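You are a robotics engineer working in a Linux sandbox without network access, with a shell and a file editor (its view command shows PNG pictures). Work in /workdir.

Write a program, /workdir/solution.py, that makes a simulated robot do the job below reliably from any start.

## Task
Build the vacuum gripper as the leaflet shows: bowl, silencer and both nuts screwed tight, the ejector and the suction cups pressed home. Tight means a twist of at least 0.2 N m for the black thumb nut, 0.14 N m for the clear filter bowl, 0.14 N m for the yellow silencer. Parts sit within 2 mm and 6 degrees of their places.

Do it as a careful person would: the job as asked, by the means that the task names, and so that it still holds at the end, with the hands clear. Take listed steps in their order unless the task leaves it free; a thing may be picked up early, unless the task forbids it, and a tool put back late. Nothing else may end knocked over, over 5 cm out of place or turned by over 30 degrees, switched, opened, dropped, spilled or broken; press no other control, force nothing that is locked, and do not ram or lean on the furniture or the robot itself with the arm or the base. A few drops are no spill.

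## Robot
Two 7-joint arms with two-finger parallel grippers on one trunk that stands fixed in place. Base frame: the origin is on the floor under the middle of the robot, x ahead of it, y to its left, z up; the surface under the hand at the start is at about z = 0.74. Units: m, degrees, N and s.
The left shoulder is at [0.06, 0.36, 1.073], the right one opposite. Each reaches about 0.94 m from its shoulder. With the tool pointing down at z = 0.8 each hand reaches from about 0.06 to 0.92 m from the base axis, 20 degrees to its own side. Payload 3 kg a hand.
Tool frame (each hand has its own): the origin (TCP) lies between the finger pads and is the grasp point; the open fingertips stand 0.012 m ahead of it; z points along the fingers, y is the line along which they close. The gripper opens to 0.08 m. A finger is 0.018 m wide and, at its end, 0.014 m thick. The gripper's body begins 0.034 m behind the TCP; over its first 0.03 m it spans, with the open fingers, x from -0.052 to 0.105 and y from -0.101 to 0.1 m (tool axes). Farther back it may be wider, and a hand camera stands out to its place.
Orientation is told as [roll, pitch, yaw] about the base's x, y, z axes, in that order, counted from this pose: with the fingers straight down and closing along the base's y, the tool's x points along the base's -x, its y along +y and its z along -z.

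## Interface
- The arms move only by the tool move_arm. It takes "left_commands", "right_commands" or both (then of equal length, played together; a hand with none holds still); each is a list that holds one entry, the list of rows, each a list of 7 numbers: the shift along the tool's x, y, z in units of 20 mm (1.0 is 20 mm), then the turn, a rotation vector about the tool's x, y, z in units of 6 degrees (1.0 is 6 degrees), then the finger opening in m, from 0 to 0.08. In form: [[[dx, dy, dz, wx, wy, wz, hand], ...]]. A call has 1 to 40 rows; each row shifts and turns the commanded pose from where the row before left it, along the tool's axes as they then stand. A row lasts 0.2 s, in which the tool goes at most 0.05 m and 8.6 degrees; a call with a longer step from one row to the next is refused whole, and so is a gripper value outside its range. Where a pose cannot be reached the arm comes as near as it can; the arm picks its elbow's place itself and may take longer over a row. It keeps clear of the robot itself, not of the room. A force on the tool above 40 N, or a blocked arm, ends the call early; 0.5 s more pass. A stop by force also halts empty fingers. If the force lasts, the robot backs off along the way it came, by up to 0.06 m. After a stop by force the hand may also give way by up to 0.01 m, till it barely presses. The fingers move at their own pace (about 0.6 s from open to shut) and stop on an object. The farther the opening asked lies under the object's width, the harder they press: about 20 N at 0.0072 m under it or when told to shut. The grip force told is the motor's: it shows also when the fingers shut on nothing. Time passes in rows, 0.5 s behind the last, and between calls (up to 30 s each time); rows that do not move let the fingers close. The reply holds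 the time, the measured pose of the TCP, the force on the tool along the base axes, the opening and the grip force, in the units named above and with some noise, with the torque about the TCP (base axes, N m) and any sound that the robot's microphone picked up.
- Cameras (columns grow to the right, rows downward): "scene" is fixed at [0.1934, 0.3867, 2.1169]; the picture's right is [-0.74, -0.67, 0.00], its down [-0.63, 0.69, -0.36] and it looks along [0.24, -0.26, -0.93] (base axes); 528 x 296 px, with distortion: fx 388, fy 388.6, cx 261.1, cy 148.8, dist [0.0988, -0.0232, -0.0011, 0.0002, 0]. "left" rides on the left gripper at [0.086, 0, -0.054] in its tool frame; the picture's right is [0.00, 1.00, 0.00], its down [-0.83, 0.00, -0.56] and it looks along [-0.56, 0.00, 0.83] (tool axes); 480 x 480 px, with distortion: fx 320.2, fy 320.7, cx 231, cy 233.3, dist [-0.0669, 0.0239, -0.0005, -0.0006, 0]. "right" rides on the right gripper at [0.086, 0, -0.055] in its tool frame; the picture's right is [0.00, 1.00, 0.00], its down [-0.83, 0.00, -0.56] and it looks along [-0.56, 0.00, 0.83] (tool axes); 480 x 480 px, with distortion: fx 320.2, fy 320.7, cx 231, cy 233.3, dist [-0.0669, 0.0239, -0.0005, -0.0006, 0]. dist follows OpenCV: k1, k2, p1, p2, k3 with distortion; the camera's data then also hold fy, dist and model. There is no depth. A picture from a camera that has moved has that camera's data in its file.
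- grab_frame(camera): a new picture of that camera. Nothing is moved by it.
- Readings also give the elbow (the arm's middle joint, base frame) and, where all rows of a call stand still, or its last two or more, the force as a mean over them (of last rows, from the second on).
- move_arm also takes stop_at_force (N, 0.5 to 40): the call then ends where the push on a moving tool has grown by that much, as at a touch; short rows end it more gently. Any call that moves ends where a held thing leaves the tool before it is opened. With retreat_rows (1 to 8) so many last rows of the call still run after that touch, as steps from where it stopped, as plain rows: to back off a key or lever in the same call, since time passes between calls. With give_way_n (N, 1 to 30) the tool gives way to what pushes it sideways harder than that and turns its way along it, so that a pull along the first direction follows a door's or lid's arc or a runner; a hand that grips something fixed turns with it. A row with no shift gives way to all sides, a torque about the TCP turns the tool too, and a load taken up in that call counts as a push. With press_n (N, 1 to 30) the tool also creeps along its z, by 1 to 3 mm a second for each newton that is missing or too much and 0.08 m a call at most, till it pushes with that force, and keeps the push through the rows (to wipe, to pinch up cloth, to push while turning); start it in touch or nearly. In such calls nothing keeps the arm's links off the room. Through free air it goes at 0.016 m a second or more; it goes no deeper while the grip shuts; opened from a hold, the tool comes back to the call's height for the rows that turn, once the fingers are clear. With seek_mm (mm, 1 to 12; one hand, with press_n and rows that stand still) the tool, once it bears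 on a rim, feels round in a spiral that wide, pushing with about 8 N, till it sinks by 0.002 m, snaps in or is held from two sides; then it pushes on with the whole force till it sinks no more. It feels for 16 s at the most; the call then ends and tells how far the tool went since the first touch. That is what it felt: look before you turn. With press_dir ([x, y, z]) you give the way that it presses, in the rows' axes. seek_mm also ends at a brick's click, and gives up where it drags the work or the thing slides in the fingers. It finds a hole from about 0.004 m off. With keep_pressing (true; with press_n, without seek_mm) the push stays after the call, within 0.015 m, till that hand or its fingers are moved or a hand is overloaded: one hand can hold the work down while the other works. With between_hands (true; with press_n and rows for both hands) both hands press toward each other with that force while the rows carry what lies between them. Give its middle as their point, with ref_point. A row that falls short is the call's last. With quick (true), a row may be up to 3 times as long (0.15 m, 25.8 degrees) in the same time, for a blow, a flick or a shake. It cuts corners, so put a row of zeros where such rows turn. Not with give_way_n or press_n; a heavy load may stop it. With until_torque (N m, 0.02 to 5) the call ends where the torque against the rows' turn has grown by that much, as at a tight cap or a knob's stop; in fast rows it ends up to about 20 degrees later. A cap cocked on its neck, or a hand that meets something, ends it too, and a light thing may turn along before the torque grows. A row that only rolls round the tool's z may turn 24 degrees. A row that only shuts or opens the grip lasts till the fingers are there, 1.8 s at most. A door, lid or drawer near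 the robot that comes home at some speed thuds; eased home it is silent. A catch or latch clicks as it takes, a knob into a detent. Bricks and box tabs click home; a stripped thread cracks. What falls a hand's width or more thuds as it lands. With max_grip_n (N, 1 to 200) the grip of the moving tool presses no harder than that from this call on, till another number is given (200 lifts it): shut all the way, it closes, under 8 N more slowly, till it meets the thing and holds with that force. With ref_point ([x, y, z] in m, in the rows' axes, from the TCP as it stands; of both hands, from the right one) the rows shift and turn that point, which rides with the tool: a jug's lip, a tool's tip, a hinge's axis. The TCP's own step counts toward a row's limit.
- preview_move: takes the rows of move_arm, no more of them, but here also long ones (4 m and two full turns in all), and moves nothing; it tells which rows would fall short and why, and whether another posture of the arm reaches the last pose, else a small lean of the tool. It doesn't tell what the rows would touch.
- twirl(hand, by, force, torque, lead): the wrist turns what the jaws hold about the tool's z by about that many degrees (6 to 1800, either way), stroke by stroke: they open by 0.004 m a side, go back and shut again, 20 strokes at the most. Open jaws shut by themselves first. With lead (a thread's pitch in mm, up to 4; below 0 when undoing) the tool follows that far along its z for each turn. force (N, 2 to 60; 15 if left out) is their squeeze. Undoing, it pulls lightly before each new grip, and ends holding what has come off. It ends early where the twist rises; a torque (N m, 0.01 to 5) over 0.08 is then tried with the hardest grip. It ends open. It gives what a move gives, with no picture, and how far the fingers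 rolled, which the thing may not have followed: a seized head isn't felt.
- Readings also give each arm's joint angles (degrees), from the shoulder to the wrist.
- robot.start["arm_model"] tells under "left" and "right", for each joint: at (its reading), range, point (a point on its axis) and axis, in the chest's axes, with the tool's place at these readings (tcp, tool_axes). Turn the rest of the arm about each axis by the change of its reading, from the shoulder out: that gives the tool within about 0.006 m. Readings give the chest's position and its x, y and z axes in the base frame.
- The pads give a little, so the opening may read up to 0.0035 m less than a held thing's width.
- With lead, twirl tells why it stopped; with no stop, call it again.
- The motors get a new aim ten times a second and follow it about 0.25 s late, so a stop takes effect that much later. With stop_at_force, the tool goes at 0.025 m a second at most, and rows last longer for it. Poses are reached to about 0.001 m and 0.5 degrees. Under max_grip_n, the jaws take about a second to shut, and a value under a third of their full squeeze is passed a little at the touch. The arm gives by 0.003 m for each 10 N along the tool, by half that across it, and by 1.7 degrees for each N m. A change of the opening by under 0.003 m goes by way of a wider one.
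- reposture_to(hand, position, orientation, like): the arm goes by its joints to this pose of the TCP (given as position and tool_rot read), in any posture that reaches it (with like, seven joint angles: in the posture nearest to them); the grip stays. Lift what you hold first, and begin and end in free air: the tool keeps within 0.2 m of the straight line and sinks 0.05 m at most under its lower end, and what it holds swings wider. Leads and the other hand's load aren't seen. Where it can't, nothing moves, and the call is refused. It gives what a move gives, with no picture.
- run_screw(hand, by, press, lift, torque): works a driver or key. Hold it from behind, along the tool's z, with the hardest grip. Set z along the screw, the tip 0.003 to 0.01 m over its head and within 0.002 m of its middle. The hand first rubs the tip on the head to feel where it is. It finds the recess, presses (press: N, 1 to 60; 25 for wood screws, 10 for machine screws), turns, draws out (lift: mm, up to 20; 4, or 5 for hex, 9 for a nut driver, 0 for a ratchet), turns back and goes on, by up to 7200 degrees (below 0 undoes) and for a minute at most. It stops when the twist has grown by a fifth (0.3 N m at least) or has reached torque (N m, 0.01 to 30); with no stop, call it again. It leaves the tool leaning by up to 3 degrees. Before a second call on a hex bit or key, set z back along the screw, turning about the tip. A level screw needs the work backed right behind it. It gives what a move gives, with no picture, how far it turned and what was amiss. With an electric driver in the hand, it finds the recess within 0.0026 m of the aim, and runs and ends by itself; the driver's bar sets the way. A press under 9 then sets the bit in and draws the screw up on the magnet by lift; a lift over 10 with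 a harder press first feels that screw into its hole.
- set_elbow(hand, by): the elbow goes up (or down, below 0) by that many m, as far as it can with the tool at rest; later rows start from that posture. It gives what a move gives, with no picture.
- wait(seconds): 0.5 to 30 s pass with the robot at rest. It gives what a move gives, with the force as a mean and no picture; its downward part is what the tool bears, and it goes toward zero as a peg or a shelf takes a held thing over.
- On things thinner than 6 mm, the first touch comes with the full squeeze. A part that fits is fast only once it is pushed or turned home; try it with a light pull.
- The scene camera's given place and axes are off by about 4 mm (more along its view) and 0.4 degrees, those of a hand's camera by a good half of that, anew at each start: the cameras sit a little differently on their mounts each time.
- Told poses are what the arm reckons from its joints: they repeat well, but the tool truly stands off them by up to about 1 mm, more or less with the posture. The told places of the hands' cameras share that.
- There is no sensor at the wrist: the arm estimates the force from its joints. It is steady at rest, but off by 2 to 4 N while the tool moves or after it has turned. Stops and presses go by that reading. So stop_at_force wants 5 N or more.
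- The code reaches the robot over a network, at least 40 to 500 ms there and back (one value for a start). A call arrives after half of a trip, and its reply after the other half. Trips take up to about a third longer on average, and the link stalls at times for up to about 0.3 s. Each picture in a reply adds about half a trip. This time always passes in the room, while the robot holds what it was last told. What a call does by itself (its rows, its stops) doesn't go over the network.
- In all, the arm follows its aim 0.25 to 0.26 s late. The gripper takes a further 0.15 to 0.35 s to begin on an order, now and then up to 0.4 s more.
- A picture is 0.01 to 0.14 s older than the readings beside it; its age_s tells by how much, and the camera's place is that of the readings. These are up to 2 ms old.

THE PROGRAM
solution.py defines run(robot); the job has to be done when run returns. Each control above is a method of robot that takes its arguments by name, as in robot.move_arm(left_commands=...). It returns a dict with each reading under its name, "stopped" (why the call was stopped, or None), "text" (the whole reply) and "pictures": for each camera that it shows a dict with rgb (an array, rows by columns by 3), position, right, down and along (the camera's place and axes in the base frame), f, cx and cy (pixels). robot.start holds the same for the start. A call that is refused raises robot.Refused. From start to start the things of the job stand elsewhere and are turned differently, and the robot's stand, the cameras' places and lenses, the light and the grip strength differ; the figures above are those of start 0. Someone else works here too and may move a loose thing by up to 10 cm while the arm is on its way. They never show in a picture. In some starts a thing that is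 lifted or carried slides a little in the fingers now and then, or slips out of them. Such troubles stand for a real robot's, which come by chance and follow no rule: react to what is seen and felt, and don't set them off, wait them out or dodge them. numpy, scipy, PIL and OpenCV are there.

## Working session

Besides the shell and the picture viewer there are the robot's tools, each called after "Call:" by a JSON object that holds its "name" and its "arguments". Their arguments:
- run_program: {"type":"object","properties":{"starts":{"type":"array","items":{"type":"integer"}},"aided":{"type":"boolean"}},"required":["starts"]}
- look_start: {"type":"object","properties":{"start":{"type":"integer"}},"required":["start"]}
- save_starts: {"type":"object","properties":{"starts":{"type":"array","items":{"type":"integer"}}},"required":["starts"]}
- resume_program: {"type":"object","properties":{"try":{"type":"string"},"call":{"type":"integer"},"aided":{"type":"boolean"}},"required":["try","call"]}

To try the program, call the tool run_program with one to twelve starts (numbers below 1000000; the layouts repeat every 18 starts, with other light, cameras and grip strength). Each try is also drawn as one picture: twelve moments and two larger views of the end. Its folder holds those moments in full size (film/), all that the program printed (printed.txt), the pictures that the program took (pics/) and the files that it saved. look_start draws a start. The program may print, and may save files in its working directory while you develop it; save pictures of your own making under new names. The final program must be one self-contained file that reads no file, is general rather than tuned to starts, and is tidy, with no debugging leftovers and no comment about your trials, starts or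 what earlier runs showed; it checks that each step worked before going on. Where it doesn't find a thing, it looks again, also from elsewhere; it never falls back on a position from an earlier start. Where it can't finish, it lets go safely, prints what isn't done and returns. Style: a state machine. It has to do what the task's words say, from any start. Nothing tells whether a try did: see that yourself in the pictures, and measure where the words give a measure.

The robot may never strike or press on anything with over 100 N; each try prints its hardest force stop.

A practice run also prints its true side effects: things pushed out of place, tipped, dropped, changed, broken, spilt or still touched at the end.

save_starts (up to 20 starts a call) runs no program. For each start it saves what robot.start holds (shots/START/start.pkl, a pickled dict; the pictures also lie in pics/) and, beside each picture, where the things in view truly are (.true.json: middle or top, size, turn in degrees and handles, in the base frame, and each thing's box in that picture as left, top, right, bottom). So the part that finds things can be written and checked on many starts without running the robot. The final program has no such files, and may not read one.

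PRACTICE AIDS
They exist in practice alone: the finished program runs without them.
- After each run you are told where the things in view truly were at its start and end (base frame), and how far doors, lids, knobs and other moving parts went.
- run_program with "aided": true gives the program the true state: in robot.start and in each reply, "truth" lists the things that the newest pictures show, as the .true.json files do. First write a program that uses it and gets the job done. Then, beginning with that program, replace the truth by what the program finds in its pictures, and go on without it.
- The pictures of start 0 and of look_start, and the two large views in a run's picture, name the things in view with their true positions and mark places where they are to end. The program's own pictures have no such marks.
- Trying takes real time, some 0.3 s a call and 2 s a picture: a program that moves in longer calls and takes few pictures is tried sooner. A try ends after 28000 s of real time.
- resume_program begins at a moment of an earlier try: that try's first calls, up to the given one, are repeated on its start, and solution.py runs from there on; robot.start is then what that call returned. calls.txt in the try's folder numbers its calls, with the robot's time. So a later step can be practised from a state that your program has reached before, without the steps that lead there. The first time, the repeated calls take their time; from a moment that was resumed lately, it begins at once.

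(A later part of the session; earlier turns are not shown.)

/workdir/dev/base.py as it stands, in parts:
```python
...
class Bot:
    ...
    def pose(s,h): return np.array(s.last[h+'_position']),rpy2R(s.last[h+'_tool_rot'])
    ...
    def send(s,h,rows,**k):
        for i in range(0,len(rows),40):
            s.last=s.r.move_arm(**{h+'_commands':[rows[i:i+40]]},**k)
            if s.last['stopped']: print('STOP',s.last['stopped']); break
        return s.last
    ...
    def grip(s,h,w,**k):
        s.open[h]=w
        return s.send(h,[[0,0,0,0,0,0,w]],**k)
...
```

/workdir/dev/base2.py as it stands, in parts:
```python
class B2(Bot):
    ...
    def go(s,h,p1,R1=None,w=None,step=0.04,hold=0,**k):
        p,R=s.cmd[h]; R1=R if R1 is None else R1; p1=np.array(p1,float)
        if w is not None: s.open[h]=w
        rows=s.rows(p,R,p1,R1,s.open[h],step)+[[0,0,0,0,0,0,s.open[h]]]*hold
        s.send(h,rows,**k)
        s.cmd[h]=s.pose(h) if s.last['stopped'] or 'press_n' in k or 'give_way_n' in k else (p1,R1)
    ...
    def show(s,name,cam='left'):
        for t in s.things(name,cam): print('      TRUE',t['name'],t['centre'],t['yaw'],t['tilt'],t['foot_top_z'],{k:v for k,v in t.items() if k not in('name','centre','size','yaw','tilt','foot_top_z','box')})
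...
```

Call:
{"name": "run_program", "arguments": {"starts": [7], "aided": true}}

```text
start 7: the program ran to its end; ended at 168 s after 32 calls; force stops 0; side effects: none; picture: runs/005_start7/film.png
truly, at the start (base frame, m): silver gripper body middle [0.635, 0.188, 0.766], turned -98.0 degrees; red cross bar middle [0.449, 0.382, 0.753], turned -101.0 degrees; red cross bar middle [0.745, 0.448, 0.753], turned 39.0 degrees; white filter element middle [0.535, 0.302, 0.764], turned 48.0 degrees; black thumb nut middle [0.618, 0.399, 0.748], turned 54.0 degrees; black thumb nut middle [0.552, 0.444, 0.748], turned -167.0 degrees; blue suction cup middle [0.525, 0.162, 0.752], turned -47.0 degrees; blue suction cup middle [0.813, 0.155, 0.752], turned -160.0 degrees; blue suction cup middle [0.799, -0.031, 0.752], turned 91.0 degrees; blue suction cup middle [0.628, -0.069, 0.752], turned -92.0 degrees; red ejector cartridge middle [0.716, 0.323, 0.764], turned 28.0 degrees; clear filter bowl middle [0.502, 0.258, 0.758], turned -44.0 degrees; yellow silencer middle [0.789, 0.213, 0.763], turned 73.0 degrees; black cartridge stand middle [0.605, -0.01, 0.749], turned -90.0 degrees
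truly, at the end (base frame, m): silver gripper body middle [0.66, 0.205, 0.766], turned -21.0 degrees; red cross bar middle [0.449, 0.382, 0.753], turned -101.0 degrees; red cross bar middle [0.745, 0.448, 0.753], turned 39.0 degrees; white filter element middle [0.638, 0.213, 0.776], turned 137.0 degrees; black thumb nut middle [0.552, 0.444, 0.748], turned -167.0 degrees; blue suction cup middle [0.507, 0.172, 0.752], turned -63.0 degrees; blue suction cup middle [0.813, 0.155, 0.752], turned -160.0 degrees; blue suction cup middle [0.799, -0.031, 0.752], turned 91.0 degrees; blue suction cup middle [0.628, -0.069, 0.752], turned -92.0 degrees; clear filter bowl middle [0.638, 0.213, 0.788], turned 46.0 degrees; yellow silencer middle [0.789, 0.213, 0.763], turned 73.0 degrees; black cartridge stand middle [0.605, -0.01, 0.749], turned -90.0 degrees; leaflet middle [0.958, 0.161, 0.873], turned -88.0 degrees
, 0.188, 0.766] -98.0 0 [0.74, 0.793] {}
      TRUE clear filter bowl [0.638, 0.212, 0.826] -32.0 0 [0.808, 0.844] {}
STOP stopped in row 19 (left hand): the force on the tool changed by as much as was asked; the commanded pose now lies on the row's line, as far along as the tool got
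in t 41.2 p [0.638, 0.2121, 0.8061] r [0.3, 0.0, -7.8] F [0.6, 0.8, 0.8] T [-0.03, 0.1, 0.06] w 0.026 g 17.3 stop stopped in row 19 (left hand): the force on the tool changed by as much as was asked; the commanded pose now lies on the row's line, as far along as the tool got
   extra {"left joints allow a turn about the tool's z of": [250.0, -150.0], 'stopped in row 19 (left hand)': "the force on the tool changed by as much as was asked; the commanded pose now lies on the row's line, as far along as the tool got"}
      TRUE silver gripper body [0.635, 0.189, 0.766] -98.0 0 [0.74, 0.793] {}
      TRUE clear filter bowl [0.638, 0.212, 0.793] -32.0 0 [0.775, 0.811] {}
twirl {'by': 360, 'force': 15, 'torque': 0.18, 'lead': 1.5} t 61.3 p [0.6359, 0.2127, 0.8059] r [-0.1, 0.1, 172.1] F [-5.0, 1.8, 1.6] T [-0.21, -0.19, -0.19] w 0.041 g 0.1 stop None
   extra {'fingers rolled': 360.0, 'strokes': 3}
      TRUE silver gripper body [0.634, 0.189, 0.766] -99.0 0 [0.74, 0.793] {}
      TRUE clear filter bowl [0.637, 0.213, 0.791] -32.0 0 [0.773, 0.809] {}
twirl {'by': 360, 'force': 15, 'torque': 0.18, 'lead': 1.5} t 90.7 p [0.6361, 0.2131, 0.8047] r [-0.2, 0.0, 172.2] F [-6.2, -0.1, 1.6] T [-0.08, -0.32, -0.29] w 0.0409 g 0.1 stop None
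   extra {'fingers rolled': 360.0, 'strokes': 3}
      TRUE silver gripper body [0.633, 0.19, 0.766] -99.0 0 [0.74, 0.793] {}
      TRUE clear filter bowl [0.637, 0.213, 0.79] -32.0 0 [0.772, 0.808] {}
twirl {'by': 360, 'force': 15, 'torque': 0.18, 'lead': 1.5} t 119.8 p [0.6363, 0.2125, 0.8026] r [0.1, 0.4, 172.1] F [-6.1, 1.5, 2.5] T [-0.21, -0.33, -0.18] w 0.0409 g 0.1 stop None
   extra {'fingers rolled': 360.0, 'strokes': 3}
      TRUE silver gripper body [0.63, 0.19, 0.766] -108.0 0 [0.74, 0.793] {}
      TRUE clear filter bowl [0.637, 0.213, 0.788] -26.0 0 [0.77, 0.806] {}
twirl {'by': 360, 'force': 15, 'torque': 0.18, 'lead': 1.5} t 167.1 p [0.6338, 0.2137, 0.8026] r [0.2, 0.5, 163.6] F [-7.0, -0.9, 2.9] T [0.06, -0.48, -0.3] w 0.0409 g 0.1 stop None
   extra {'fingers rolled': 360.0, 'strokes': 5}
      TRUE silver gripper body [0.66, 0.205, 0.766] -21.0 0 [0.74, 0.793] {}
      TRUE clear filter bowl [0.638, 0.213, 0.788] 46.0 0 [0.77, 0.806] {}
```

```bash
cd /workdir; cut -c1-200 runs/005_start7/printed.txt | grep -v "extra {\"left joints" | head -30
```

```text
grip t 9.6 p [0.535, 0.3021, 0.7841] r [0.1, 0.2, -19.8] F [-2.7, 1.1, 0.5] T [-0.06, -0.19, -0.03] w 0.0113 g 17.0 stop None
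lift t 11.4 p [0.5353, 0.3017, 0.8696] r [0.0, 0.3, -19.7] F [-0.2, 0.1, -1.5] T [-0.03, 0.14, -0.2] w 0.0113 g 16.7 stop None
      TRUE white filter element [0.535, 0.302, 0.85] 48.0 0 [0.826, 0.874] {}
hover t 15.1 p [0.6383, 0.2117, 0.826] r [-0.1, 0.0, -8.1] F [-0.4, 0.8, 0.6] T [-0.13, -0.05, 0.07] w 0.0113 g 17.1 stop None
      TRUE silver gripper body [0.635, 0.188, 0.766] -98.0 0 [0.74, 0.793] {}
      TRUE white filter element [0.638, 0.212, 0.806] 60.0 0 [0.782, 0.83] {}
STOP stopped in row 18 (left hand): the force on the tool changed by as much as was asked; the commanded pose now lies on the row's line, as far along as the tool got
in t 20.0 p [0.6389, 0.2116, 0.796] r [-0.1, 0.0, -8.1] F [-2.4, -0.3, 0.4] T [0.06, -0.16, 0.03] w 0.0112 g 17.4 stop stopped in row 18 (left hand): the force on the tool changed by as much as was as
      TRUE silver gripper body [0.635, 0.188, 0.766] -98.0 0 [0.74, 0.793] {}
      TRUE white filter element [0.639, 0.212, 0.776] 60.0 0 [0.752, 0.8] {}
      TRUE silver gripper body [0.635, 0.188, 0.766] -98.0 0 [0.74, 0.793] {}
      TRUE white filter element [0.638, 0.212, 0.776] 60.0 0 [0.752, 0.8] {}
grip t 30.6 p [0.5015, 0.2579, 0.772] r [0.1, -0.1, -19.8] F [0.1, 0.4, 0.7] T [0.0, 0.11, -0.11] w 0.026 g 17.5 stop None
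lift t 32.4 p [0.501, 0.2582, 0.8695] r [0.1, -0.1, -19.8] F [0.3, -0.6, -1.6] T [0.03, 0.02, -0.21] w 0.026 g 18.0 stop None
      TRUE clear filter bowl [0.501, 0.258, 0.856] -44.0 0 [0.838, 0.874] {}
hover t 36.1 p [0.638, 0.212, 0.8399] r [0.3, 0.0, -7.8] F [-1.2, -0.4, -1.0] T [0.15, -0.13, 0.03] w 0.026 g 17.5 stop None
      TRUE silver gripper body [0.635, 0.188, 0.766] -98.0 0 [0.74, 0.793] {}
      TRUE clear filter bowl [0.638, 0.212, 0.826] -32.0 0 [0.808, 0.844] {}
STOP stopped in row 19 (left hand): the force on the tool changed by as much as was asked; the commanded pose now lies on the row's line, as far along as the tool got
in t 41.2 p [0.638, 0.2121, 0.8061] r [0.3, 0.0, -7.8] F [0.6, 0.8, 0.8] T [-0.03, 0.1, 0.06] w 0.026 g 17.3 stop stopped in row 19 (left hand): the force on the tool changed by as much as was asked; 
      TRUE silver gripper body [0.635, 0.189, 0.766] -98.0 0 [0.74, 0.793] {}
      TRUE clear filter bowl [0.638, 0.212, 0.793] -32.0 0 [0.775, 0.811] {}
twirl {'by': 360, 'force': 15, 'torque': 0.18, 'lead': 1.5} t 61.3 p [0.6359, 0.2127, 0.8059] r [-0.1, 0.1, 172.1] F [-5.0, 1.8, 1.6] T [-0.21, -0.19, -0.19] w 0.041 g 0.1 stop None
   extra {'fingers rolled': 360.0, 'strokes': 3}
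      TRUE silver gripper body [0.634, 0.189, 0.766] -99.0 0 [0.74, 0.793] {}
      TRUE clear filter bowl [0.637, 0.213, 0.791] -32.0 0 [0.773, 0.809] {}
twirl {'by': 360, 'force': 15, 'torque': 0.18, 'lead': 1.5} t 90.7 p [0.6361, 0.2131, 0.8047] r [-0.2, 0.0, 172.2] F [-6.2, -0.1, 1.6] T [-0.08, -0.32, -0.29] w 0.0409 g 0.1 stop None
   extra {'fingers rolled': 360.0, 'strokes': 3}
      TRUE silver gripper body [0.633, 0.19, 0.766] -99.0 0 [0.74, 0.793] {}
      TRUE clear filter bowl [0.637, 0.213, 0.79] -32.0 0 [0.772, 0.808] {}
```

View /workdir/runs/005_start7/film.png

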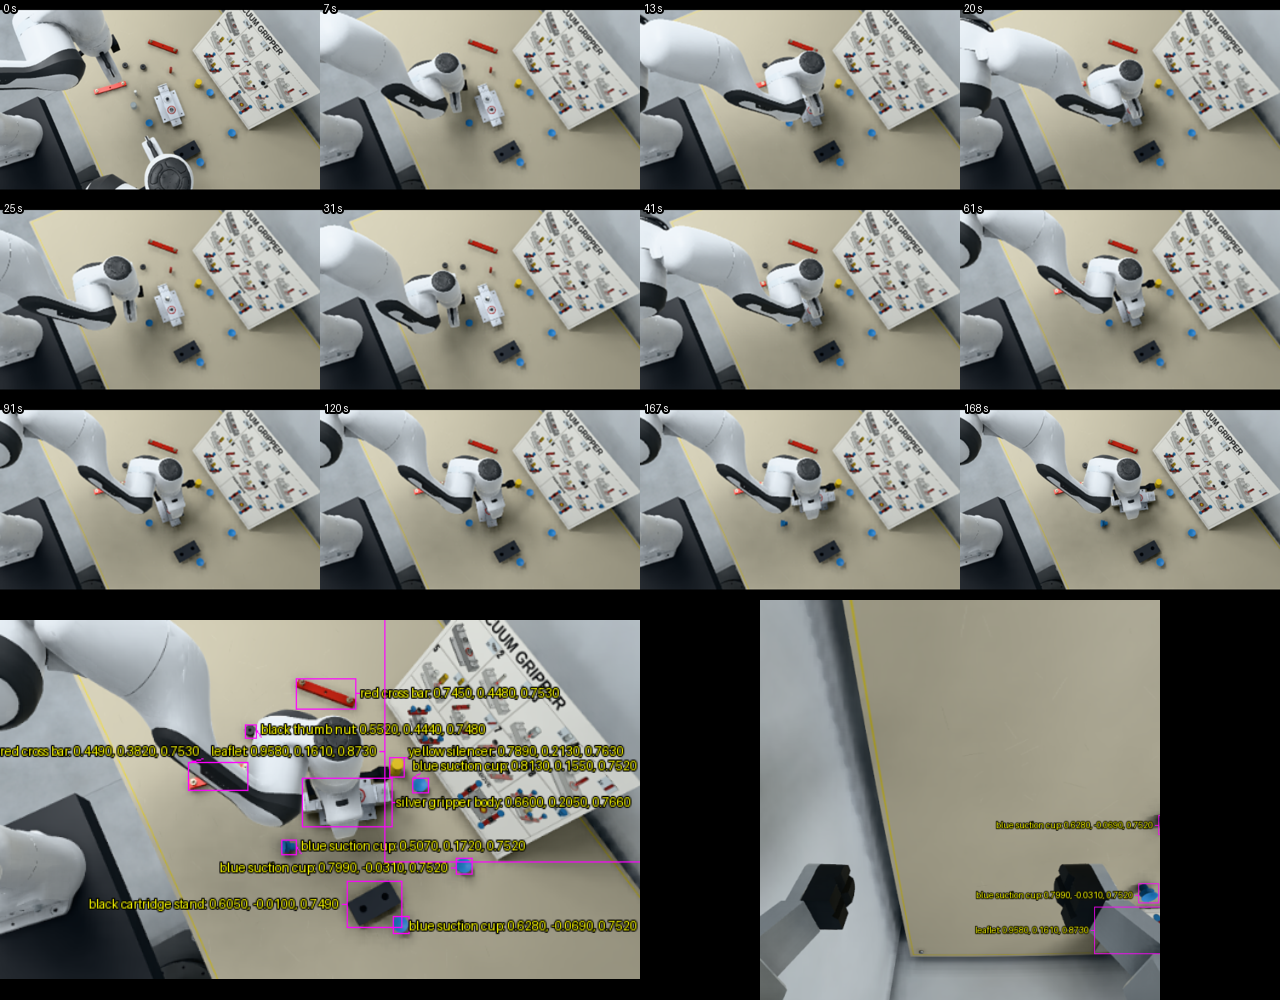

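```bash
cd /workdir; cat runs/005_start7/calls.txt | tail -12; cat dev/base.py dev/base2.py > solution.py; cat >> solution.py <<'E'
def run(robot):
    b=B2(robot); h='left'; b.open[h]=0
    b.show('bowl body')
    def st(tag):
        l=b.last; tr={t['name'].split()[-1]:t for t in l['truth']}
        print(tag,l['t'],l[h+'_position'],l[h+'_tool_rot'],'F',l[h+'_ft_force'],'T',l[h+'_torque'],l[h+'_gripper_width'],l[h+'_gripper_force'],'| body',tr['body']['centre'],tr['body']['yaw'],'bowl',tr['bowl']['foot_top_z'][0],tr['bowl']['yaw'],(l['stopped'] or '')[:70],{k:v for k,v in l.items() if not k.startswith(('left','right','chest','stopped')) and k not in('t','text','pictures','truth')})
    def roll(deg,per=20,w=None,**k):
        n=int(np.ceil(abs(deg)/per)); w=b.open[h] if w is None else w
        b.send(h,[[0,0,0,0,0,deg/n/6,w]]*n,**k); st('roll %d %s'%(deg,k))
    for i in range(6):
        roll(160,press_n=4,until_torque=0.25)
        b.grip(h,0.036); st('open'); roll(-160); b.grip(h,0,max_grip_n=20); st('shut')
    b.grip(h,0,max_grip_n=30)
    b.send(h,[[0]*7]*4,press_n=20); st('press')
    for i in range(30):
        roll(6,per=3,press_n=20)
E
```

```text
21 36.1 s move_arm
22 36.4 s grab_frame
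23 41.2 s move_arm
24 41.4 s grab_frame
25 61.3 s twirl
26 61.6 s grab_frame
27 90.7 s twirl
28 91.0 s grab_frame
29 119.8 s twirl
30 120.0 s grab_frame
31 167.1 s twirl
32 167.4 s grab_frame
```

Call:
{"name": "resume_program", "arguments": {"try": "005_start7", "call": 23, "aided": true}}

```text
start 7: the program ran to its end; ended at 134 s after 57 calls; force stops 0; side effects: grip bowl is still touched; picture: runs/006_start7/film.png
truly, at the start (base frame, m): silver gripper body middle [0.635, 0.188, 0.766], turned -98.0 degrees; red cross bar middle [0.449, 0.382, 0.753], turned -101.0 degrees; red cross bar middle [0.745, 0.448, 0.753], turned 39.0 degrees; white filter element middle [0.535, 0.302, 0.764], turned 48.0 degrees; black thumb nut middle [0.618, 0.399, 0.748], turned 54.0 degrees; black thumb nut middle [0.552, 0.444, 0.748], turned -167.0 degrees; blue suction cup middle [0.525, 0.162, 0.752], turned -47.0 degrees; blue suction cup middle [0.813, 0.155, 0.752], turned -160.0 degrees; blue suction cup middle [0.799, -0.031, 0.752], turned 91.0 degrees; blue suction cup middle [0.628, -0.069, 0.752], turned -92.0 degrees; red ejector cartridge middle [0.716, 0.323, 0.764], turned 28.0 degrees; clear filter bowl middle [0.502, 0.258, 0.758], turned -44.0 degrees; yellow silencer middle [0.789, 0.213, 0.763], turned 73.0 degrees; black cartridge stand middle [0.605, -0.01, 0.749], turned -90.0 degrees
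truly, at the end (base frame, m): silver gripper body middle [0.628, 0.191, 0.766], turned -120.0 degrees; red cross bar middle [0.449, 0.382, 0.753], turned -101.0 degrees; red cross bar middle [0.745, 0.448, 0.753], turned 39.0 degrees; white filter element middle [0.64, 0.211, 0.776], turned 38.0 degrees; black thumb nut middle [0.552, 0.444, 0.748], turned -167.0 degrees; blue suction cup middle [0.525, 0.162, 0.752], turned -47.0 degrees; blue suction cup middle [0.813, 0.155, 0.752], turned -160.0 degrees; blue suction cup middle [0.799, -0.031, 0.752], turned 91.0 degrees; blue suction cup middle [0.628, -0.069, 0.752], turned -92.0 degrees; red ejector cartridge middle [0.716, 0.323, 0.764], turned 28.0 degrees; clear filter bowl middle [0.64, 0.211, 0.788], turned -54.0 degrees; yellow silencer middle [0.789, 0.213, 0.763], turned 73.0 degrees; black cartridge stand middle [0.605, -0.01, 0.749], turned -90.0 degrees; leaflet middle [0.958, 0.161, 0.873], turned -88.0 degrees
-10.3, 1.2, 19.6] T [-0.09, -0.15, -0.1] 0.0256 28.3 | body [0.635, 0.188, 0.766] -100.0 bowl 0.77 -11.0  {}
roll 6 {'press_n': 20} 119.9 [0.6387, 0.2112, 0.8008] [0.3, 0.2, -115.7] F [-10.9, 0.4, 19.4] T [0.02, -0.12, -0.12] 0.0256 27.7 | body [0.635, 0.188, 0.766] -100.0 bowl 0.77 -17.0  {}
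roll 6 {'press_n': 20} 121.1 [0.6387, 0.2112, 0.8008] [0.2, 0.2, -121.4] F [-11.0, 0.5, 19.3] T [-0.07, -0.2, -0.13] 0.0256 28.3 | body [0.635, 0.188, 0.766] -100.0 bowl 0.77 -23.0  {}
roll 6 {'press_n': 20} 122.3 [0.6387, 0.2113, 0.8007] [0.3, 0.2, -127.3] F [-10.4, 1.8, 20.9] T [-0.16, -0.11, 0.1] 0.0256 28.3 | body [0.635, 0.188, 0.766] -100.0 bowl 0.77 -28.0  {}
roll 6 {'press_n': 20} 123.4 [0.6389, 0.2113, 0.8007] [0.1, 0.1, -133.4] F [-9.1, 0.0, 19.6] T [-0.03, -0.13, -0.04] 0.0256 28.5 | body [0.635, 0.188, 0.766] -100.0 bowl 0.77 -34.0  {}
roll 6 {'press_n': 20} 124.6 [0.6393, 0.2116, 0.7997] [0.2, 0.4, -139.2] F [-10.2, 0.2, 17.5] T [-0.08, -0.32, 0.2] 0.0256 28.1 | body [0.635, 0.188, 0.766] -101.0 bowl 0.77 -35.0  {}
roll 6 {'press_n': 20} 125.8 [0.6396, 0.2116, 0.7985] [0.0, 0.3, -145.5] F [-9.7, -2.0, 18.6] T [0.2, -0.27, 0.15] 0.0258 29.1 | body [0.635, 0.188, 0.766] -101.0 bowl 0.77 -35.0  {}
roll 6 {'press_n': 20} 127.0 [0.6397, 0.2117, 0.7977] [0.1, 0.1, -151.3] F [-6.5, 0.5, 14.9] T [-0.04, -0.18, 0.03] 0.0258 28.3 | body [0.635, 0.188, 0.766] -101.0 bowl 0.77 -35.0  {}
roll 6 {'press_n': 20} 128.1 [0.6398, 0.2118, 0.7966] [0.0, 0.3, -157.3] F [-10.8, 2.8, 18.2] T [-0.01, -0.34, 0.2] 0.0256 28.9 | body [0.635, 0.188, 0.766] -101.0 bowl 0.77 -35.0  {}
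roll 6 {'press_n': 20} 129.3 [0.6404, 0.2112, 0.7966] [0.1, 0.2, -162.9] F [-8.1, 0.7, 22.2] T [0.02, -0.27, 0.19] 0.0256 29.0 | body [0.634, 0.188, 0.766] -105.0 bowl 0.77 -39.0  {}
roll 6 {'press_n': 20} 130.5 [0.6408, 0.2116, 0.7966] [0.0, 0.5, -168.8] F [-8.3, -0.4, 19.0] T [-0.21, -0.26, 0.23] 0.0256 29.0 | body [0.632, 0.189, 0.766] -110.0 bowl 0.77 -44.0  {}
roll 6 {'press_n': 20} 131.7 [0.6405, 0.2114, 0.7966] [0.0, 0.4, -175.2] F [-4.3, -0.8, 16.7] T [-0.1, -0.25, 0.29] 0.0256 28.4 | body [0.63, 0.19, 0.766] -115.0 bowl 0.77 -49.0  {}
roll 6 {'press_n': 20} 132.8 [0.6409, 0.2109, 0.7968] [-0.1, 0.4, 179.1] F [-5.2, -1.2, 21.9] T [-0.04, -0.25, 0.21] 0.0257 28.8 | body [0.629, 0.19, 0.766] -118.0 bowl 0.77 -52.0  {}
roll 6 {'press_n': 20} 134.0 [0.6408, 0.2107, 0.7968] [0.0, 0.5, 173.1] F [-5.6, -0.5, 20.7] T [-0.2, -0.16, 0.18] 0.0259 29.3 | body [0.628, 0.191, 0.766] -120.0 bowl 0.77 -54.0  {}
```

```bash
cd /workdir; cut -c1-300 runs/006_start7/printed.txt | head -46
```

```text
      TRUE silver gripper body [0.635, 0.189, 0.766] -98.0 0 [0.74, 0.793] {}
      TRUE clear filter bowl [0.638, 0.212, 0.793] -32.0 0 [0.775, 0.811] {}
roll 160 {'press_n': 4, 'until_torque': 0.25} 44.3 [0.6375, 0.2118, 0.8054] [-0.1, 0.2, -168.1] F [-6.2, -0.2, 5.2] T [-0.23, -0.33, -0.03] 0.026 17.3 | body [0.634, 0.188, 0.766] -99.0 bowl 0.774 168.0  {}
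open 45.7 [0.6375, 0.2118, 0.8054] [-0.1, 0.2, -167.9] F [-5.6, 0.1, 2.8] T [-0.01, -0.29, -0.08] 0.036 0.0 | body [0.634, 0.188, 0.766] -99.0 bowl 0.774 168.0  {}
roll -160 {} 48.0 [0.6378, 0.2124, 0.8055] [-0.3, -0.2, -7.4] F [0.5, -0.2, 0.2] T [0.08, 0.01, -0.22] 0.036 0.0 | body [0.634, 0.188, 0.766] -99.0 bowl 0.774 168.0  {}
shut 50.4 [0.6376, 0.212, 0.8055] [0.1, 0.0, -7.8] F [1.1, 1.6, -0.7] T [-0.18, 0.05, -0.17] 0.0259 17.8 | body [0.634, 0.189, 0.766] -99.0 bowl 0.774 168.0  {}
roll 160 {'press_n': 4, 'until_torque': 0.25} 53.1 [0.6377, 0.2114, 0.805] [0.2, 0.1, -168.1] F [-7.2, -1.2, 4.1] T [-0.07, -0.25, -0.2] 0.0259 17.6 | body [0.634, 0.188, 0.766] -99.0 bowl 0.773 7.0  {}
open 55.2 [0.6377, 0.2117, 0.8049] [0.1, 0.2, -167.8] F [-5.4, 1.0, 2.2] T [-0.12, -0.24, -0.19] 0.0359 0.1 | body [0.634, 0.189, 0.766] -99.0 bowl 0.773 7.0  {}
roll -160 {} 57.5 [0.6381, 0.2127, 0.8049] [0.2, -0.2, -7.5] F [0.8, 1.2, -0.9] T [-0.18, 0.07, -0.2] 0.0359 0.1 | body [0.634, 0.189, 0.766] -99.0 bowl 0.773 7.0  {}
shut 59.6 [0.638, 0.2124, 0.8047] [0.0, -0.1, -7.9] F [-0.8, 2.1, 0.9] T [-0.23, -0.01, -0.18] 0.0258 17.1 | body [0.634, 0.189, 0.766] -99.0 bowl 0.773 7.0  {}
roll 160 {'press_n': 4, 'until_torque': 0.25} 62.4 [0.6374, 0.2119, 0.8042] [0.1, 0.1, -167.8] F [-6.6, -1.8, 4.5] T [0.03, -0.33, -0.17] 0.0258 17.5 | body [0.634, 0.189, 0.766] -99.0 bowl 0.773 -153.0  {}
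open 63.8 [0.6378, 0.2117, 0.8042] [0.1, 0.1, -167.9] F [-5.1, -1.1, 3.4] T [-0.03, -0.26, -0.25] 0.0358 0.0 | body [0.634, 0.189, 0.766] -99.0 bowl 0.773 -153.0  {}
roll -160 {} 66.3 [0.6381, 0.2113, 0.8049] [0.3, 0.0, -7.6] F [0.0, -0.2, 1.4] T [0.1, 0.0, -0.15] 0.0358 0.1 | body [0.634, 0.189, 0.766] -99.0 bowl 0.773 -153.0  {}
shut 68.8 [0.6381, 0.2118, 0.8045] [0.3, 0.1, -7.8] F [-1.1, 1.4, 0.8] T [-0.16, -0.07, -0.18] 0.0257 17.9 | body [0.634, 0.188, 0.766] -99.0 bowl 0.773 -153.0  {}
roll 160 {'press_n': 4, 'until_torque': 0.25} 71.5 [0.6375, 0.2118, 0.8035] [0.0, 0.0, -168.1] F [-7.2, 0.6, 3.6] T [-0.05, -0.38, -0.23] 0.0257 17.8 | body [0.634, 0.189, 0.766] -99.0 bowl 0.772 47.0  {}
open 72.8 [0.6375, 0.2118, 0.8035] [-0.1, 0.0, -167.9] F [-5.1, -1.3, 2.9] T [0.16, -0.18, -0.18] 0.0356 0.1 | body [0.634, 0.189, 0.766] -99.0 bowl 0.772 47.0  {}
roll -160 {} 75.3 [0.6379, 0.2122, 0.8036] [0.2, 0.0, -7.8] F [1.4, -0.3, -0.3] T [-0.05, 0.07, -0.12] 0.0356 0.0 | body [0.634, 0.189, 0.766] -99.0 bowl 0.772 47.0  {}
shut 77.2 [0.6377, 0.2121, 0.8034] [0.2, 0.0, -8.0] F [0.9, -0.4, 0.5] T [-0.03, 0.08, -0.14] 0.0257 17.3 | body [0.634, 0.189, 0.766] -99.0 bowl 0.772 47.0  {}
roll 160 {'press_n': 4, 'until_torque': 0.25} 80.0 [0.6379, 0.2121, 0.803] [0.0, 0.1, -167.9] F [-5.6, 0.0, 3.0] T [0.01, -0.24, -0.18] 0.0257 17.5 | body [0.634, 0.189, 0.766] -99.0 bowl 0.771 -113.0  {}
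open 81.7 [0.6379, 0.2122, 0.803] [0.0, 0.1, -167.9] F [-6.4, -1.4, 3.5] T [0.19, -0.28, -0.18] 0.0358 0.1 | body [0.634, 0.189, 0.766] -99.0 bowl 0.771 -113.0  {}
roll -160 {} 84.2 [0.6382, 0.212, 0.8028] [0.0, -0.1, -7.8] F [0.1, 0.7, 2.5] T [-0.05, 0.03, -0.16] 0.0358 0.0 | body [0.634, 0.189, 0.766] -99.0 bowl 0.771 -113.0  {}
shut 86.4 [0.638, 0.2121, 0.8026] [0.0, -0.1, -8.1] F [-0.2, 0.7, 1.2] T [-0.03, -0.02, -0.15] 0.0257 17.2 | body [0.634, 0.189, 0.766] -99.0 bowl 0.771 -113.0  {}
roll 160 {'press_n': 4, 'until_torque': 0.25} 89.1 [0.6379, 0.2113, 0.8018] [-0.1, 0.2, -168.2] F [-5.3, -0.3, 6.0] T [-0.06, -0.06, -0.23] 0.0257 17.1 | body [0.634, 0.188, 0.766] -100.0 bowl 0.771 87.0  {}
open 90.8 [0.6379, 0.2115, 0.8009] [0.0, 0.1, -167.9] F [-4.4, 0.4, 3.3] T [-0.17, -0.12, -0.18] 0.0358 0.0 | body [0.634, 0.188, 0.766] -100.0 bowl 0.771 88.0  {}
roll -160 {} 93.3 [0.638, 0.2116, 0.8015] [0.0, 0.2, -7.7] F [-1.5, 2.4, 0.0] T [-0.37, -0.09, -0.15] 0.0358 0.0 | body [0.634, 0.188, 0.766] -100.0 bowl 0.771 88.0  {}
shut 95.5 [0.6381, 0.2118, 0.8013] [0.0, 0.3, -8.0] F [-0.9, 1.0, 1.0] T [-0.14, -0.05, -0.12] 0.0258 17.4 | body [0.634, 0.188, 0.766] -100.0 bowl 0.771 88.0  {}
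press 98.5 [0.6383, 0.2117, 0.8012] [0.0, -0.1, -8.1] F [-7.3, 3.4, 18.5] T [-0.12, 0.18, -0.12] 0.0256 28.2 | body [0.634, 0.188, 0.766] -100.0 bowl 0.771 88.0  {}
roll 6 {'press_n': 20} 99.7 [0.6388, 0.2115, 0.8012] [0.0, -0.3, -13.9] F [-8.4, 1.3, 19.8] T [-0.22, -0.06, -0.14] 0.0256 28.4 | body [0.635, 0.188, 0.766] -100.0 bowl 0.771 83.0  {}
roll 6 {'press_n': 20} 100.9 [0.6388, 0.2115, 0.8012] [0.1, -0.3, -19.9] F [-8.9, 4.7, 22.6] T [-0.35, 0.09, -0.08] 0.0256 28.6 | body [0.635, 0.188, 0.766] -100.0 bowl 0.771 77.0  {}
roll 6 {'press_n': 20} 102.1 [0.6388, 0.2115, 0.8012] [0.1, -0.4, -25.8] F [-6.7, -0.5, 20.9] T [0.1, 0.12, -0.06] 0.0256 28.1 | body [0.635, 0.188, 0.766] -100.0 bowl 0.77 71.0  {}
roll 6 {'press_n': 20} 103.2 [0.6388, 0.2115, 0.8012] [0.2, -0.3, -31.6] F [-6.2, 0.4, 20.6] T [-0.15, 0.22, -0.18] 0.0256 28.5 | body [0.635, 0.188, 0.766] -100.0 bowl 0.77 65.0  {}
roll 6 {'press_n': 20} 104.4 [0.6388, 0.2115, 0.8012] [0.1, -0.3, -37.6] F [-7.2, 0.5, 16.7] T [0.02, -0.12, -0.2] 0.0256 28.3 | body [0.635, 0.188, 0.766] -100.0 bowl 0.77 60.0  {}
roll 6 {'press_n': 20} 105.7 [0.6388, 0.2114, 0.8011] [0.2, -0.4, -43.7] F [-9.7, 0.1, 21.4] T [0.09, -0.14, -0.18] 0.0256 28.4 | body [0.635, 0.188, 0.766] -100.0 bowl 0.77 54.0  {}
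roll 6 {'press_n': 20} 106.9 [0.6389, 0.2114, 0.8011] [0.3, -0.3, -49.6] F [-9.0, 1.4, 19.8] T [-0.09, -0.01, -0.14] 0.0256 28.8 | body [0.635, 0.188, 0.766] -100.0 bowl 0.77 48.0  {}
roll 6 {'press_n': 20} 108.2 [0.6389, 0.2114, 0.801] [0.2, -0.2, -55.8] F [-10.3, 1.1, 20.5] T [-0.14, -0.19, -0.13] 0.0256 28.5 | body [0.635, 0.188, 0.766] -100.0 bowl 0.77 42.0  {}
roll 6 {'press_n': 20} 109.3 [0.6389, 0.2113, 0.801] [0.3, -0.2, -61.8] F [-9.2, 4.2, 23.9] T [-0.47, 0.09, -0.16] 0.0256 28.1 | body [0.635, 0.188, 0.766] -100.0 bowl 0.77 36.0  {}
roll 6 {'press_n': 20} 110.5 [0.6389, 0.2113, 0.801] [0.3, -0.1, -67.5] F [-11.5, 1.6, 20.1] T [-0.18, -0.17, -0.17] 0.0256 28.2 | body [0.635, 0.188, 0.766] -100.0 bowl 0.77 30.0  {}
roll 6 {'press_n': 20} 111.7 [0.6388, 0.2113, 0.8009] [0.4, -0.1, -73.6] F [-9.6, 0.5, 19.2] T [-0.02, 0.04, -0.09] 0.0256 28.3 | body [0.635, 0.188, 0.766] -100.0 bowl 0.77 24.0  {}
roll 6 {'press_n': 20} 112.8 [0.6388, 0.2113, 0.8009] [0.3, 0.0, -79.6] F [-9.8, -0.1, 21.1] T [-0.07, -0.01, -0.27] 0.0256 28.4 | body [0.635, 0.188, 0.766] -100.0 bowl 0.77 18.0  {}
roll 6 {'press_n': 20} 114.0 [0.6388, 0.2113, 0.8009] [0.4, 0.0, -85.8] F [-8.0, 0.2, 19.4] T [0.02, 0.08, -0.15] 0.0256 27.9 | body [0.635, 0.188, 0.766] -100.0 bowl 0.77 12.0  {}
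roll 6 {'press_n': 20} 115.2 [0.6388, 0.2112, 0.8009] [0.3, 0.2, -91.9] F [-9.0, 1.0, 18.8] T [-0.19, -0.13, -0.17] 0.0256 28.3 | body [0.635, 0.188, 0.766] -100.0 bowl 0.77 6.0  {}
roll 6 {'press_n': 20} 116.4 [0.6388, 0.2112, 0.8008] [0.3, 0.1, -97.8] F [-10.6, -0.3, 21.4] T [-0.05, -0.26, -0.21] 0.0256 28.2 | body [0.635, 0.188, 0.766] -100.0 bowl 0.77 0.0  {}
roll 6 {'press_n': 20} 117.5 [0.6387, 0.2112, 0.8008] [0.4, 0.2, -103.6] F [-7.8, -0.8, 16.2] T [0.13, 0.15, -0.14] 0.0256 28.2 | body [0.635, 0.188, 0.766] -100.0 bowl 0.77 -5.0  {}
roll 6 {'press_n': 20} 118.7 [0.6387, 0.2112, 0.8008] [0.2, 0.2, -109.5] F [-10.3, 1.2, 19.6] T [-0.09, -0.15, -0.1] 0.0256 28.3 | body [0.635, 0.188, 0.766] -100.0 bowl 0.77 -11.0  {}
roll 6 {'press_n': 20} 119.9 [0.6387, 0.2112, 0.8008] [0.3, 0.2, -115.7] F [-10.9, 0.4, 19.4] T [0.02, -0.12, -0.12] 0.0256 27.7 | body [0.635, 0.188, 0.766] -100.0 bowl 0.77 -17.0  {}
roll 6 {'press_n': 20} 121.1 [0.6387, 0.2112, 0.8008] [0.2, 0.2, -121.4] F [-11.0, 0.5, 19.3] T [-0.07, -0.2, -0.13] 0.0256 28.3 | body [0.635, 0.188, 0.766] -100.0 bowl 0.77 -23.0  {}
```

```bash
cd /workdir; sed -n '1,3p;40,90p' runs/006_start7/calls.txt | tr '\n' ';'; cat >> dev/base2.py <<'E'
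def mk(b,h,names):
    def st(tag):
        l=b.last; p=np.array(l[h+'_position'])
        tr=[]
        for n in names.split():
            c=[t for t in l['truth'] if n in t['name']]
            if c:
                t=min(c,key=lambda t:np.linalg.norm(p-t['centre'])); tr.append('%s %s y%d t%d'%(n,t['centre'],t['yaw'],t['tilt']))
        print(tag,l['t'],(p*1000).round(1),l[h+'_tool_rot'],'F',l[h+'_ft_force'],'T',l[h+'_torque'],l[h+'_gripper_width'],l[h+'_gripper_force'],'|',*tr,(l['stopped'] or '')[:90],{k:v for k,v in l.items() if not k.startswith(('left','right','chest','stopped')) and k not in('t','text','pictures','truth')} or '')
    def roll(deg,per=20,hold=0,dz=0,**k):
        n=int(np.ceil(abs(deg)/per)); w=b.open[h]
        b.send(h,[[0,0,dz/n/0.02,0,0,deg/n/6,w]]*n+[[0]*6+[w]]*hold,**k); st('roll %d %s'%(deg,k or ''))
        p,R=b.cmd[h]; b.cmd[h]=b.pose(h) if b.last['stopped'] or 'press_n' in k else (p+R[:,2]*dz,R@Rot.from_euler('z',deg,degrees=True).as_matrix())
    return st,roll
E
cat dev/base.py dev/base2.py > solution.py; cat >> solution.py <<'E'
def run(robot):
    b=B2(robot); h='left'; b.open[h]=0
    b.show('bowl body')
    st,roll=mk(b,h,'body bowl')
    print(b.last['left_joint angles'])
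    b.grip(h,0,max_grip_n=200); st('200')
    b.grip(h,0,max_grip_n=150); st('150')
    b.grip(h,0,max_grip_n=60); st('60')
    roll(70,hold=4)
    for d in([0,0,-3],[0,0,-3],[-1,0,0],[-1,0,0],[-1,0,0],[0,1,0],[0,0,-2]):
        b.go(h,b.cmd[h][0]+np.array(d)/1000,hold=5); st(str(d))
    for i in range(36):
        roll(2,hold=5)
    b.grip(h,0.04); st('open'); roll(0.01,hold=5)
E
```

```text
1 2.7 s move_arm;2 4.7 s move_arm;3 6.8 s move_arm;40 77.2 s move_arm;41 80.0 s move_arm;42 81.7 s move_arm;43 84.2 s move_arm;44 86.4 s move_arm;45 89.1 s move_arm;46 90.8 s move_arm;47 93.3 s move_arm;48 95.5 s move_arm;49 97.0 s move_arm;50 98.5 s move_arm;51 99.7 s move_arm;52 100.9 s move_arm;53 102.1 s move_arm;54 103.2 s move_arm;55 104.4 s move_arm;56 105.7 s move_arm;57 106.9 s move_arm;58 108.2 s move_arm;59 109.3 s move_arm;60 110.5 s move_arm;61 111.7 s move_arm;62 112.8 s move_arm;63 114.0 s move_arm;64 115.2 s move_arm;65 116.4 s move_arm;66 117.5 s move_arm;67 118.7 s move_arm;68 119.9 s move_arm;69 121.1 s move_arm;70 122.3 s move_arm;71 123.4 s move_arm;72 124.6 s move_arm;73 125.8 s move_arm;74 127.0 s move_arm;75 128.1 s move_arm;76 129.3 s move_arm;77 130.5 s move_arm;78 131.7 s move_arm;79 132.8 s move_arm;80 134.0 s move_arm;
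```

Call:
{"name": "resume_program", "arguments": {"try": "006_start7", "call": 48, "aided": true}}

```text
start 7: the program ran to its end; ended at 189 s after 50 calls; force stops 0; side effects: none; picture: runs/007_start7/film.png
truly, at the start (base frame, m): silver gripper body middle [0.635, 0.188, 0.766], turned -98.0 degrees; red cross bar middle [0.449, 0.382, 0.753], turned -101.0 degrees; red cross bar middle [0.745, 0.448, 0.753], turned 39.0 degrees; white filter element middle [0.535, 0.302, 0.764], turned 48.0 degrees; black thumb nut middle [0.618, 0.399, 0.748], turned 54.0 degrees; black thumb nut middle [0.552, 0.444, 0.748], turned -167.0 degrees; blue suction cup middle [0.525, 0.162, 0.752], turned -47.0 degrees; blue suction cup middle [0.813, 0.155, 0.752], turned -160.0 degrees; blue suction cup middle [0.799, -0.031, 0.752], turned 91.0 degrees; blue suction cup middle [0.628, -0.069, 0.752], turned -92.0 degrees; red ejector cartridge middle [0.716, 0.323, 0.764], turned 28.0 degrees; clear filter bowl middle [0.502, 0.258, 0.758], turned -44.0 degrees; yellow silencer middle [0.789, 0.213, 0.763], turned 73.0 degrees; black cartridge stand middle [0.605, -0.01, 0.749], turned -90.0 degrees
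truly, at the end (base frame, m): silver gripper body middle [0.632, 0.189, 0.766], turned -102.0 degrees; red cross bar middle [0.449, 0.382, 0.753], turned -101.0 degrees; red cross bar middle [0.745, 0.448, 0.753], turned 39.0 degrees; white filter element middle [0.637, 0.212, 0.776], turned 56.0 degrees; black thumb nut middle [0.552, 0.444, 0.748], turned -167.0 degrees; blue suction cup middle [0.525, 0.162, 0.752], turned -47.0 degrees; blue suction cup middle [0.813, 0.155, 0.752], turned -160.0 degrees; blue suction cup middle [0.799, -0.031, 0.752], turned 91.0 degrees; blue suction cup middle [0.628, -0.069, 0.752], turned -92.0 degrees; red ejector cartridge middle [0.716, 0.323, 0.764], turned 28.0 degrees; clear filter bowl middle [0.637, 0.213, 0.788], turned -48.0 degrees; yellow silencer middle [0.789, 0.213, 0.763], turned 73.0 degrees; black cartridge stand middle [0.605, -0.01, 0.749], turned -90.0 degrees; leaflet middle [0.958, 0.161, 0.873], turned -88.0 degrees
-0.1, 15.8] T [-0.02, -0.19, 0.23] 0.0256 28.0 | body [0.633, 0.189, 0.766] y-101 t0 bowl [0.638, 0.213, 0.788] y-46 t0  
roll 2  165.8 [637.4 212.5 799.2] [0.2, 0.2, -129.2] F [-6.7, 0.7, 14.5] T [-0.12, -0.34, 0.21] 0.0256 28.2 | body [0.633, 0.189, 0.766] y-102 t0 bowl [0.638, 0.213, 0.788] y-47 t0  
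roll 2  167.8 [637.3 212.4 799. ] [0.0, 0.3, -131.3] F [-5.5, -0.5, 15.8] T [0.05, -0.28, 0.08] 0.0257 28.0 | body [0.633, 0.189, 0.766] y-102 t0 bowl [0.638, 0.213, 0.788] y-47 t0  
roll 2  169.7 [637.3 212.5 798.9] [0.2, 0.2, -133.3] F [-4.1, -0.9, 15.9] T [0.19, -0.02, -0.02] 0.0257 29.1 | body [0.633, 0.189, 0.766] y-102 t0 bowl [0.637, 0.213, 0.788] y-47 t0  
roll 2  171.7 [637.4 212.  798.5] [0.4, 0.4, -135.3] F [-4.2, 0.3, 15.7] T [-0.11, -0.13, 0.0] 0.0258 28.7 | body [0.633, 0.189, 0.766] y-102 t0 bowl [0.638, 0.213, 0.788] y-47 t0  
roll 2  173.7 [637.2 211.9 798.4] [0.0, 0.5, -137.7] F [-6.4, -2.1, 13.3] T [0.02, -0.31, -0.15] 0.0258 29.3 | body [0.633, 0.189, 0.766] y-102 t0 bowl [0.638, 0.213, 0.788] y-47 t0  
roll 2  175.7 [637.4 212.1 798.2] [0.3, 0.2, -139.6] F [-6.0, -1.1, 13.8] T [-0.06, -0.33, -0.07] 0.0258 29.2 | body [0.633, 0.189, 0.766] y-102 t0 bowl [0.638, 0.213, 0.788] y-47 t0  
roll 2  177.7 [637.2 211.9 798.1] [0.0, 0.4, -141.6] F [-4.2, 0.7, 13.4] T [-0.05, -0.28, -0.05] 0.0258 28.6 | body [0.633, 0.189, 0.766] y-102 t0 bowl [0.638, 0.213, 0.788] y-47 t0  
roll 2  179.6 [637.5 212.1 797.8] [0.1, 0.2, -143.5] F [-1.8, 0.5, 14.8] T [-0.02, -0.06, -0.06] 0.0257 28.4 | body [0.633, 0.189, 0.766] y-102 t0 bowl [0.637, 0.213, 0.788] y-47 t0  
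roll 2  181.6 [637.6 212.2 797.6] [0.2, 0.5, -145.6] F [-4.0, 0.7, 13.9] T [-0.17, -0.26, -0.09] 0.0256 28.6 | body [0.633, 0.189, 0.766] y-102 t0 bowl [0.638, 0.213, 0.788] y-47 t0  
roll 2  183.6 [637.5 212.2 797.5] [0.1, 0.2, -147.3] F [-3.1, 0.3, 11.8] T [0.1, -0.18, 0.02] 0.0256 27.7 | body [0.633, 0.189, 0.766] y-102 t0 bowl [0.637, 0.213, 0.788] y-47 t0  
roll 2  185.6 [637.3 212.1 797.4] [0.2, 0.4, -149.4] F [-6.1, 1.1, 13.3] T [-0.13, -0.39, 0.12] 0.0256 27.7 | body [0.632, 0.189, 0.766] y-102 t0 bowl [0.637, 0.213, 0.788] y-48 t0  
open 187.3 [637.1 212.2 797.4] [0.2, 0.4, -149.4] F [-6.4, -1.3, 0.9] T [0.11, -0.36, -0.17] 0.0406 0.1 | body [0.632, 0.189, 0.766] y-102 t0 bowl [0.637, 0.213, 0.788] y-48 t0  
roll 0  189.3 [635.3 213.1 792.3] [-0.3, 0.2, -149.9] F [-5.4, -0.3, 3.6] T [0.0, -0.27, -0.14] 0.0406 0.0 | body [0.632, 0.189, 0.766] y-102 t0 bowl [0.637, 0.213, 0.788] y-48 t0
```

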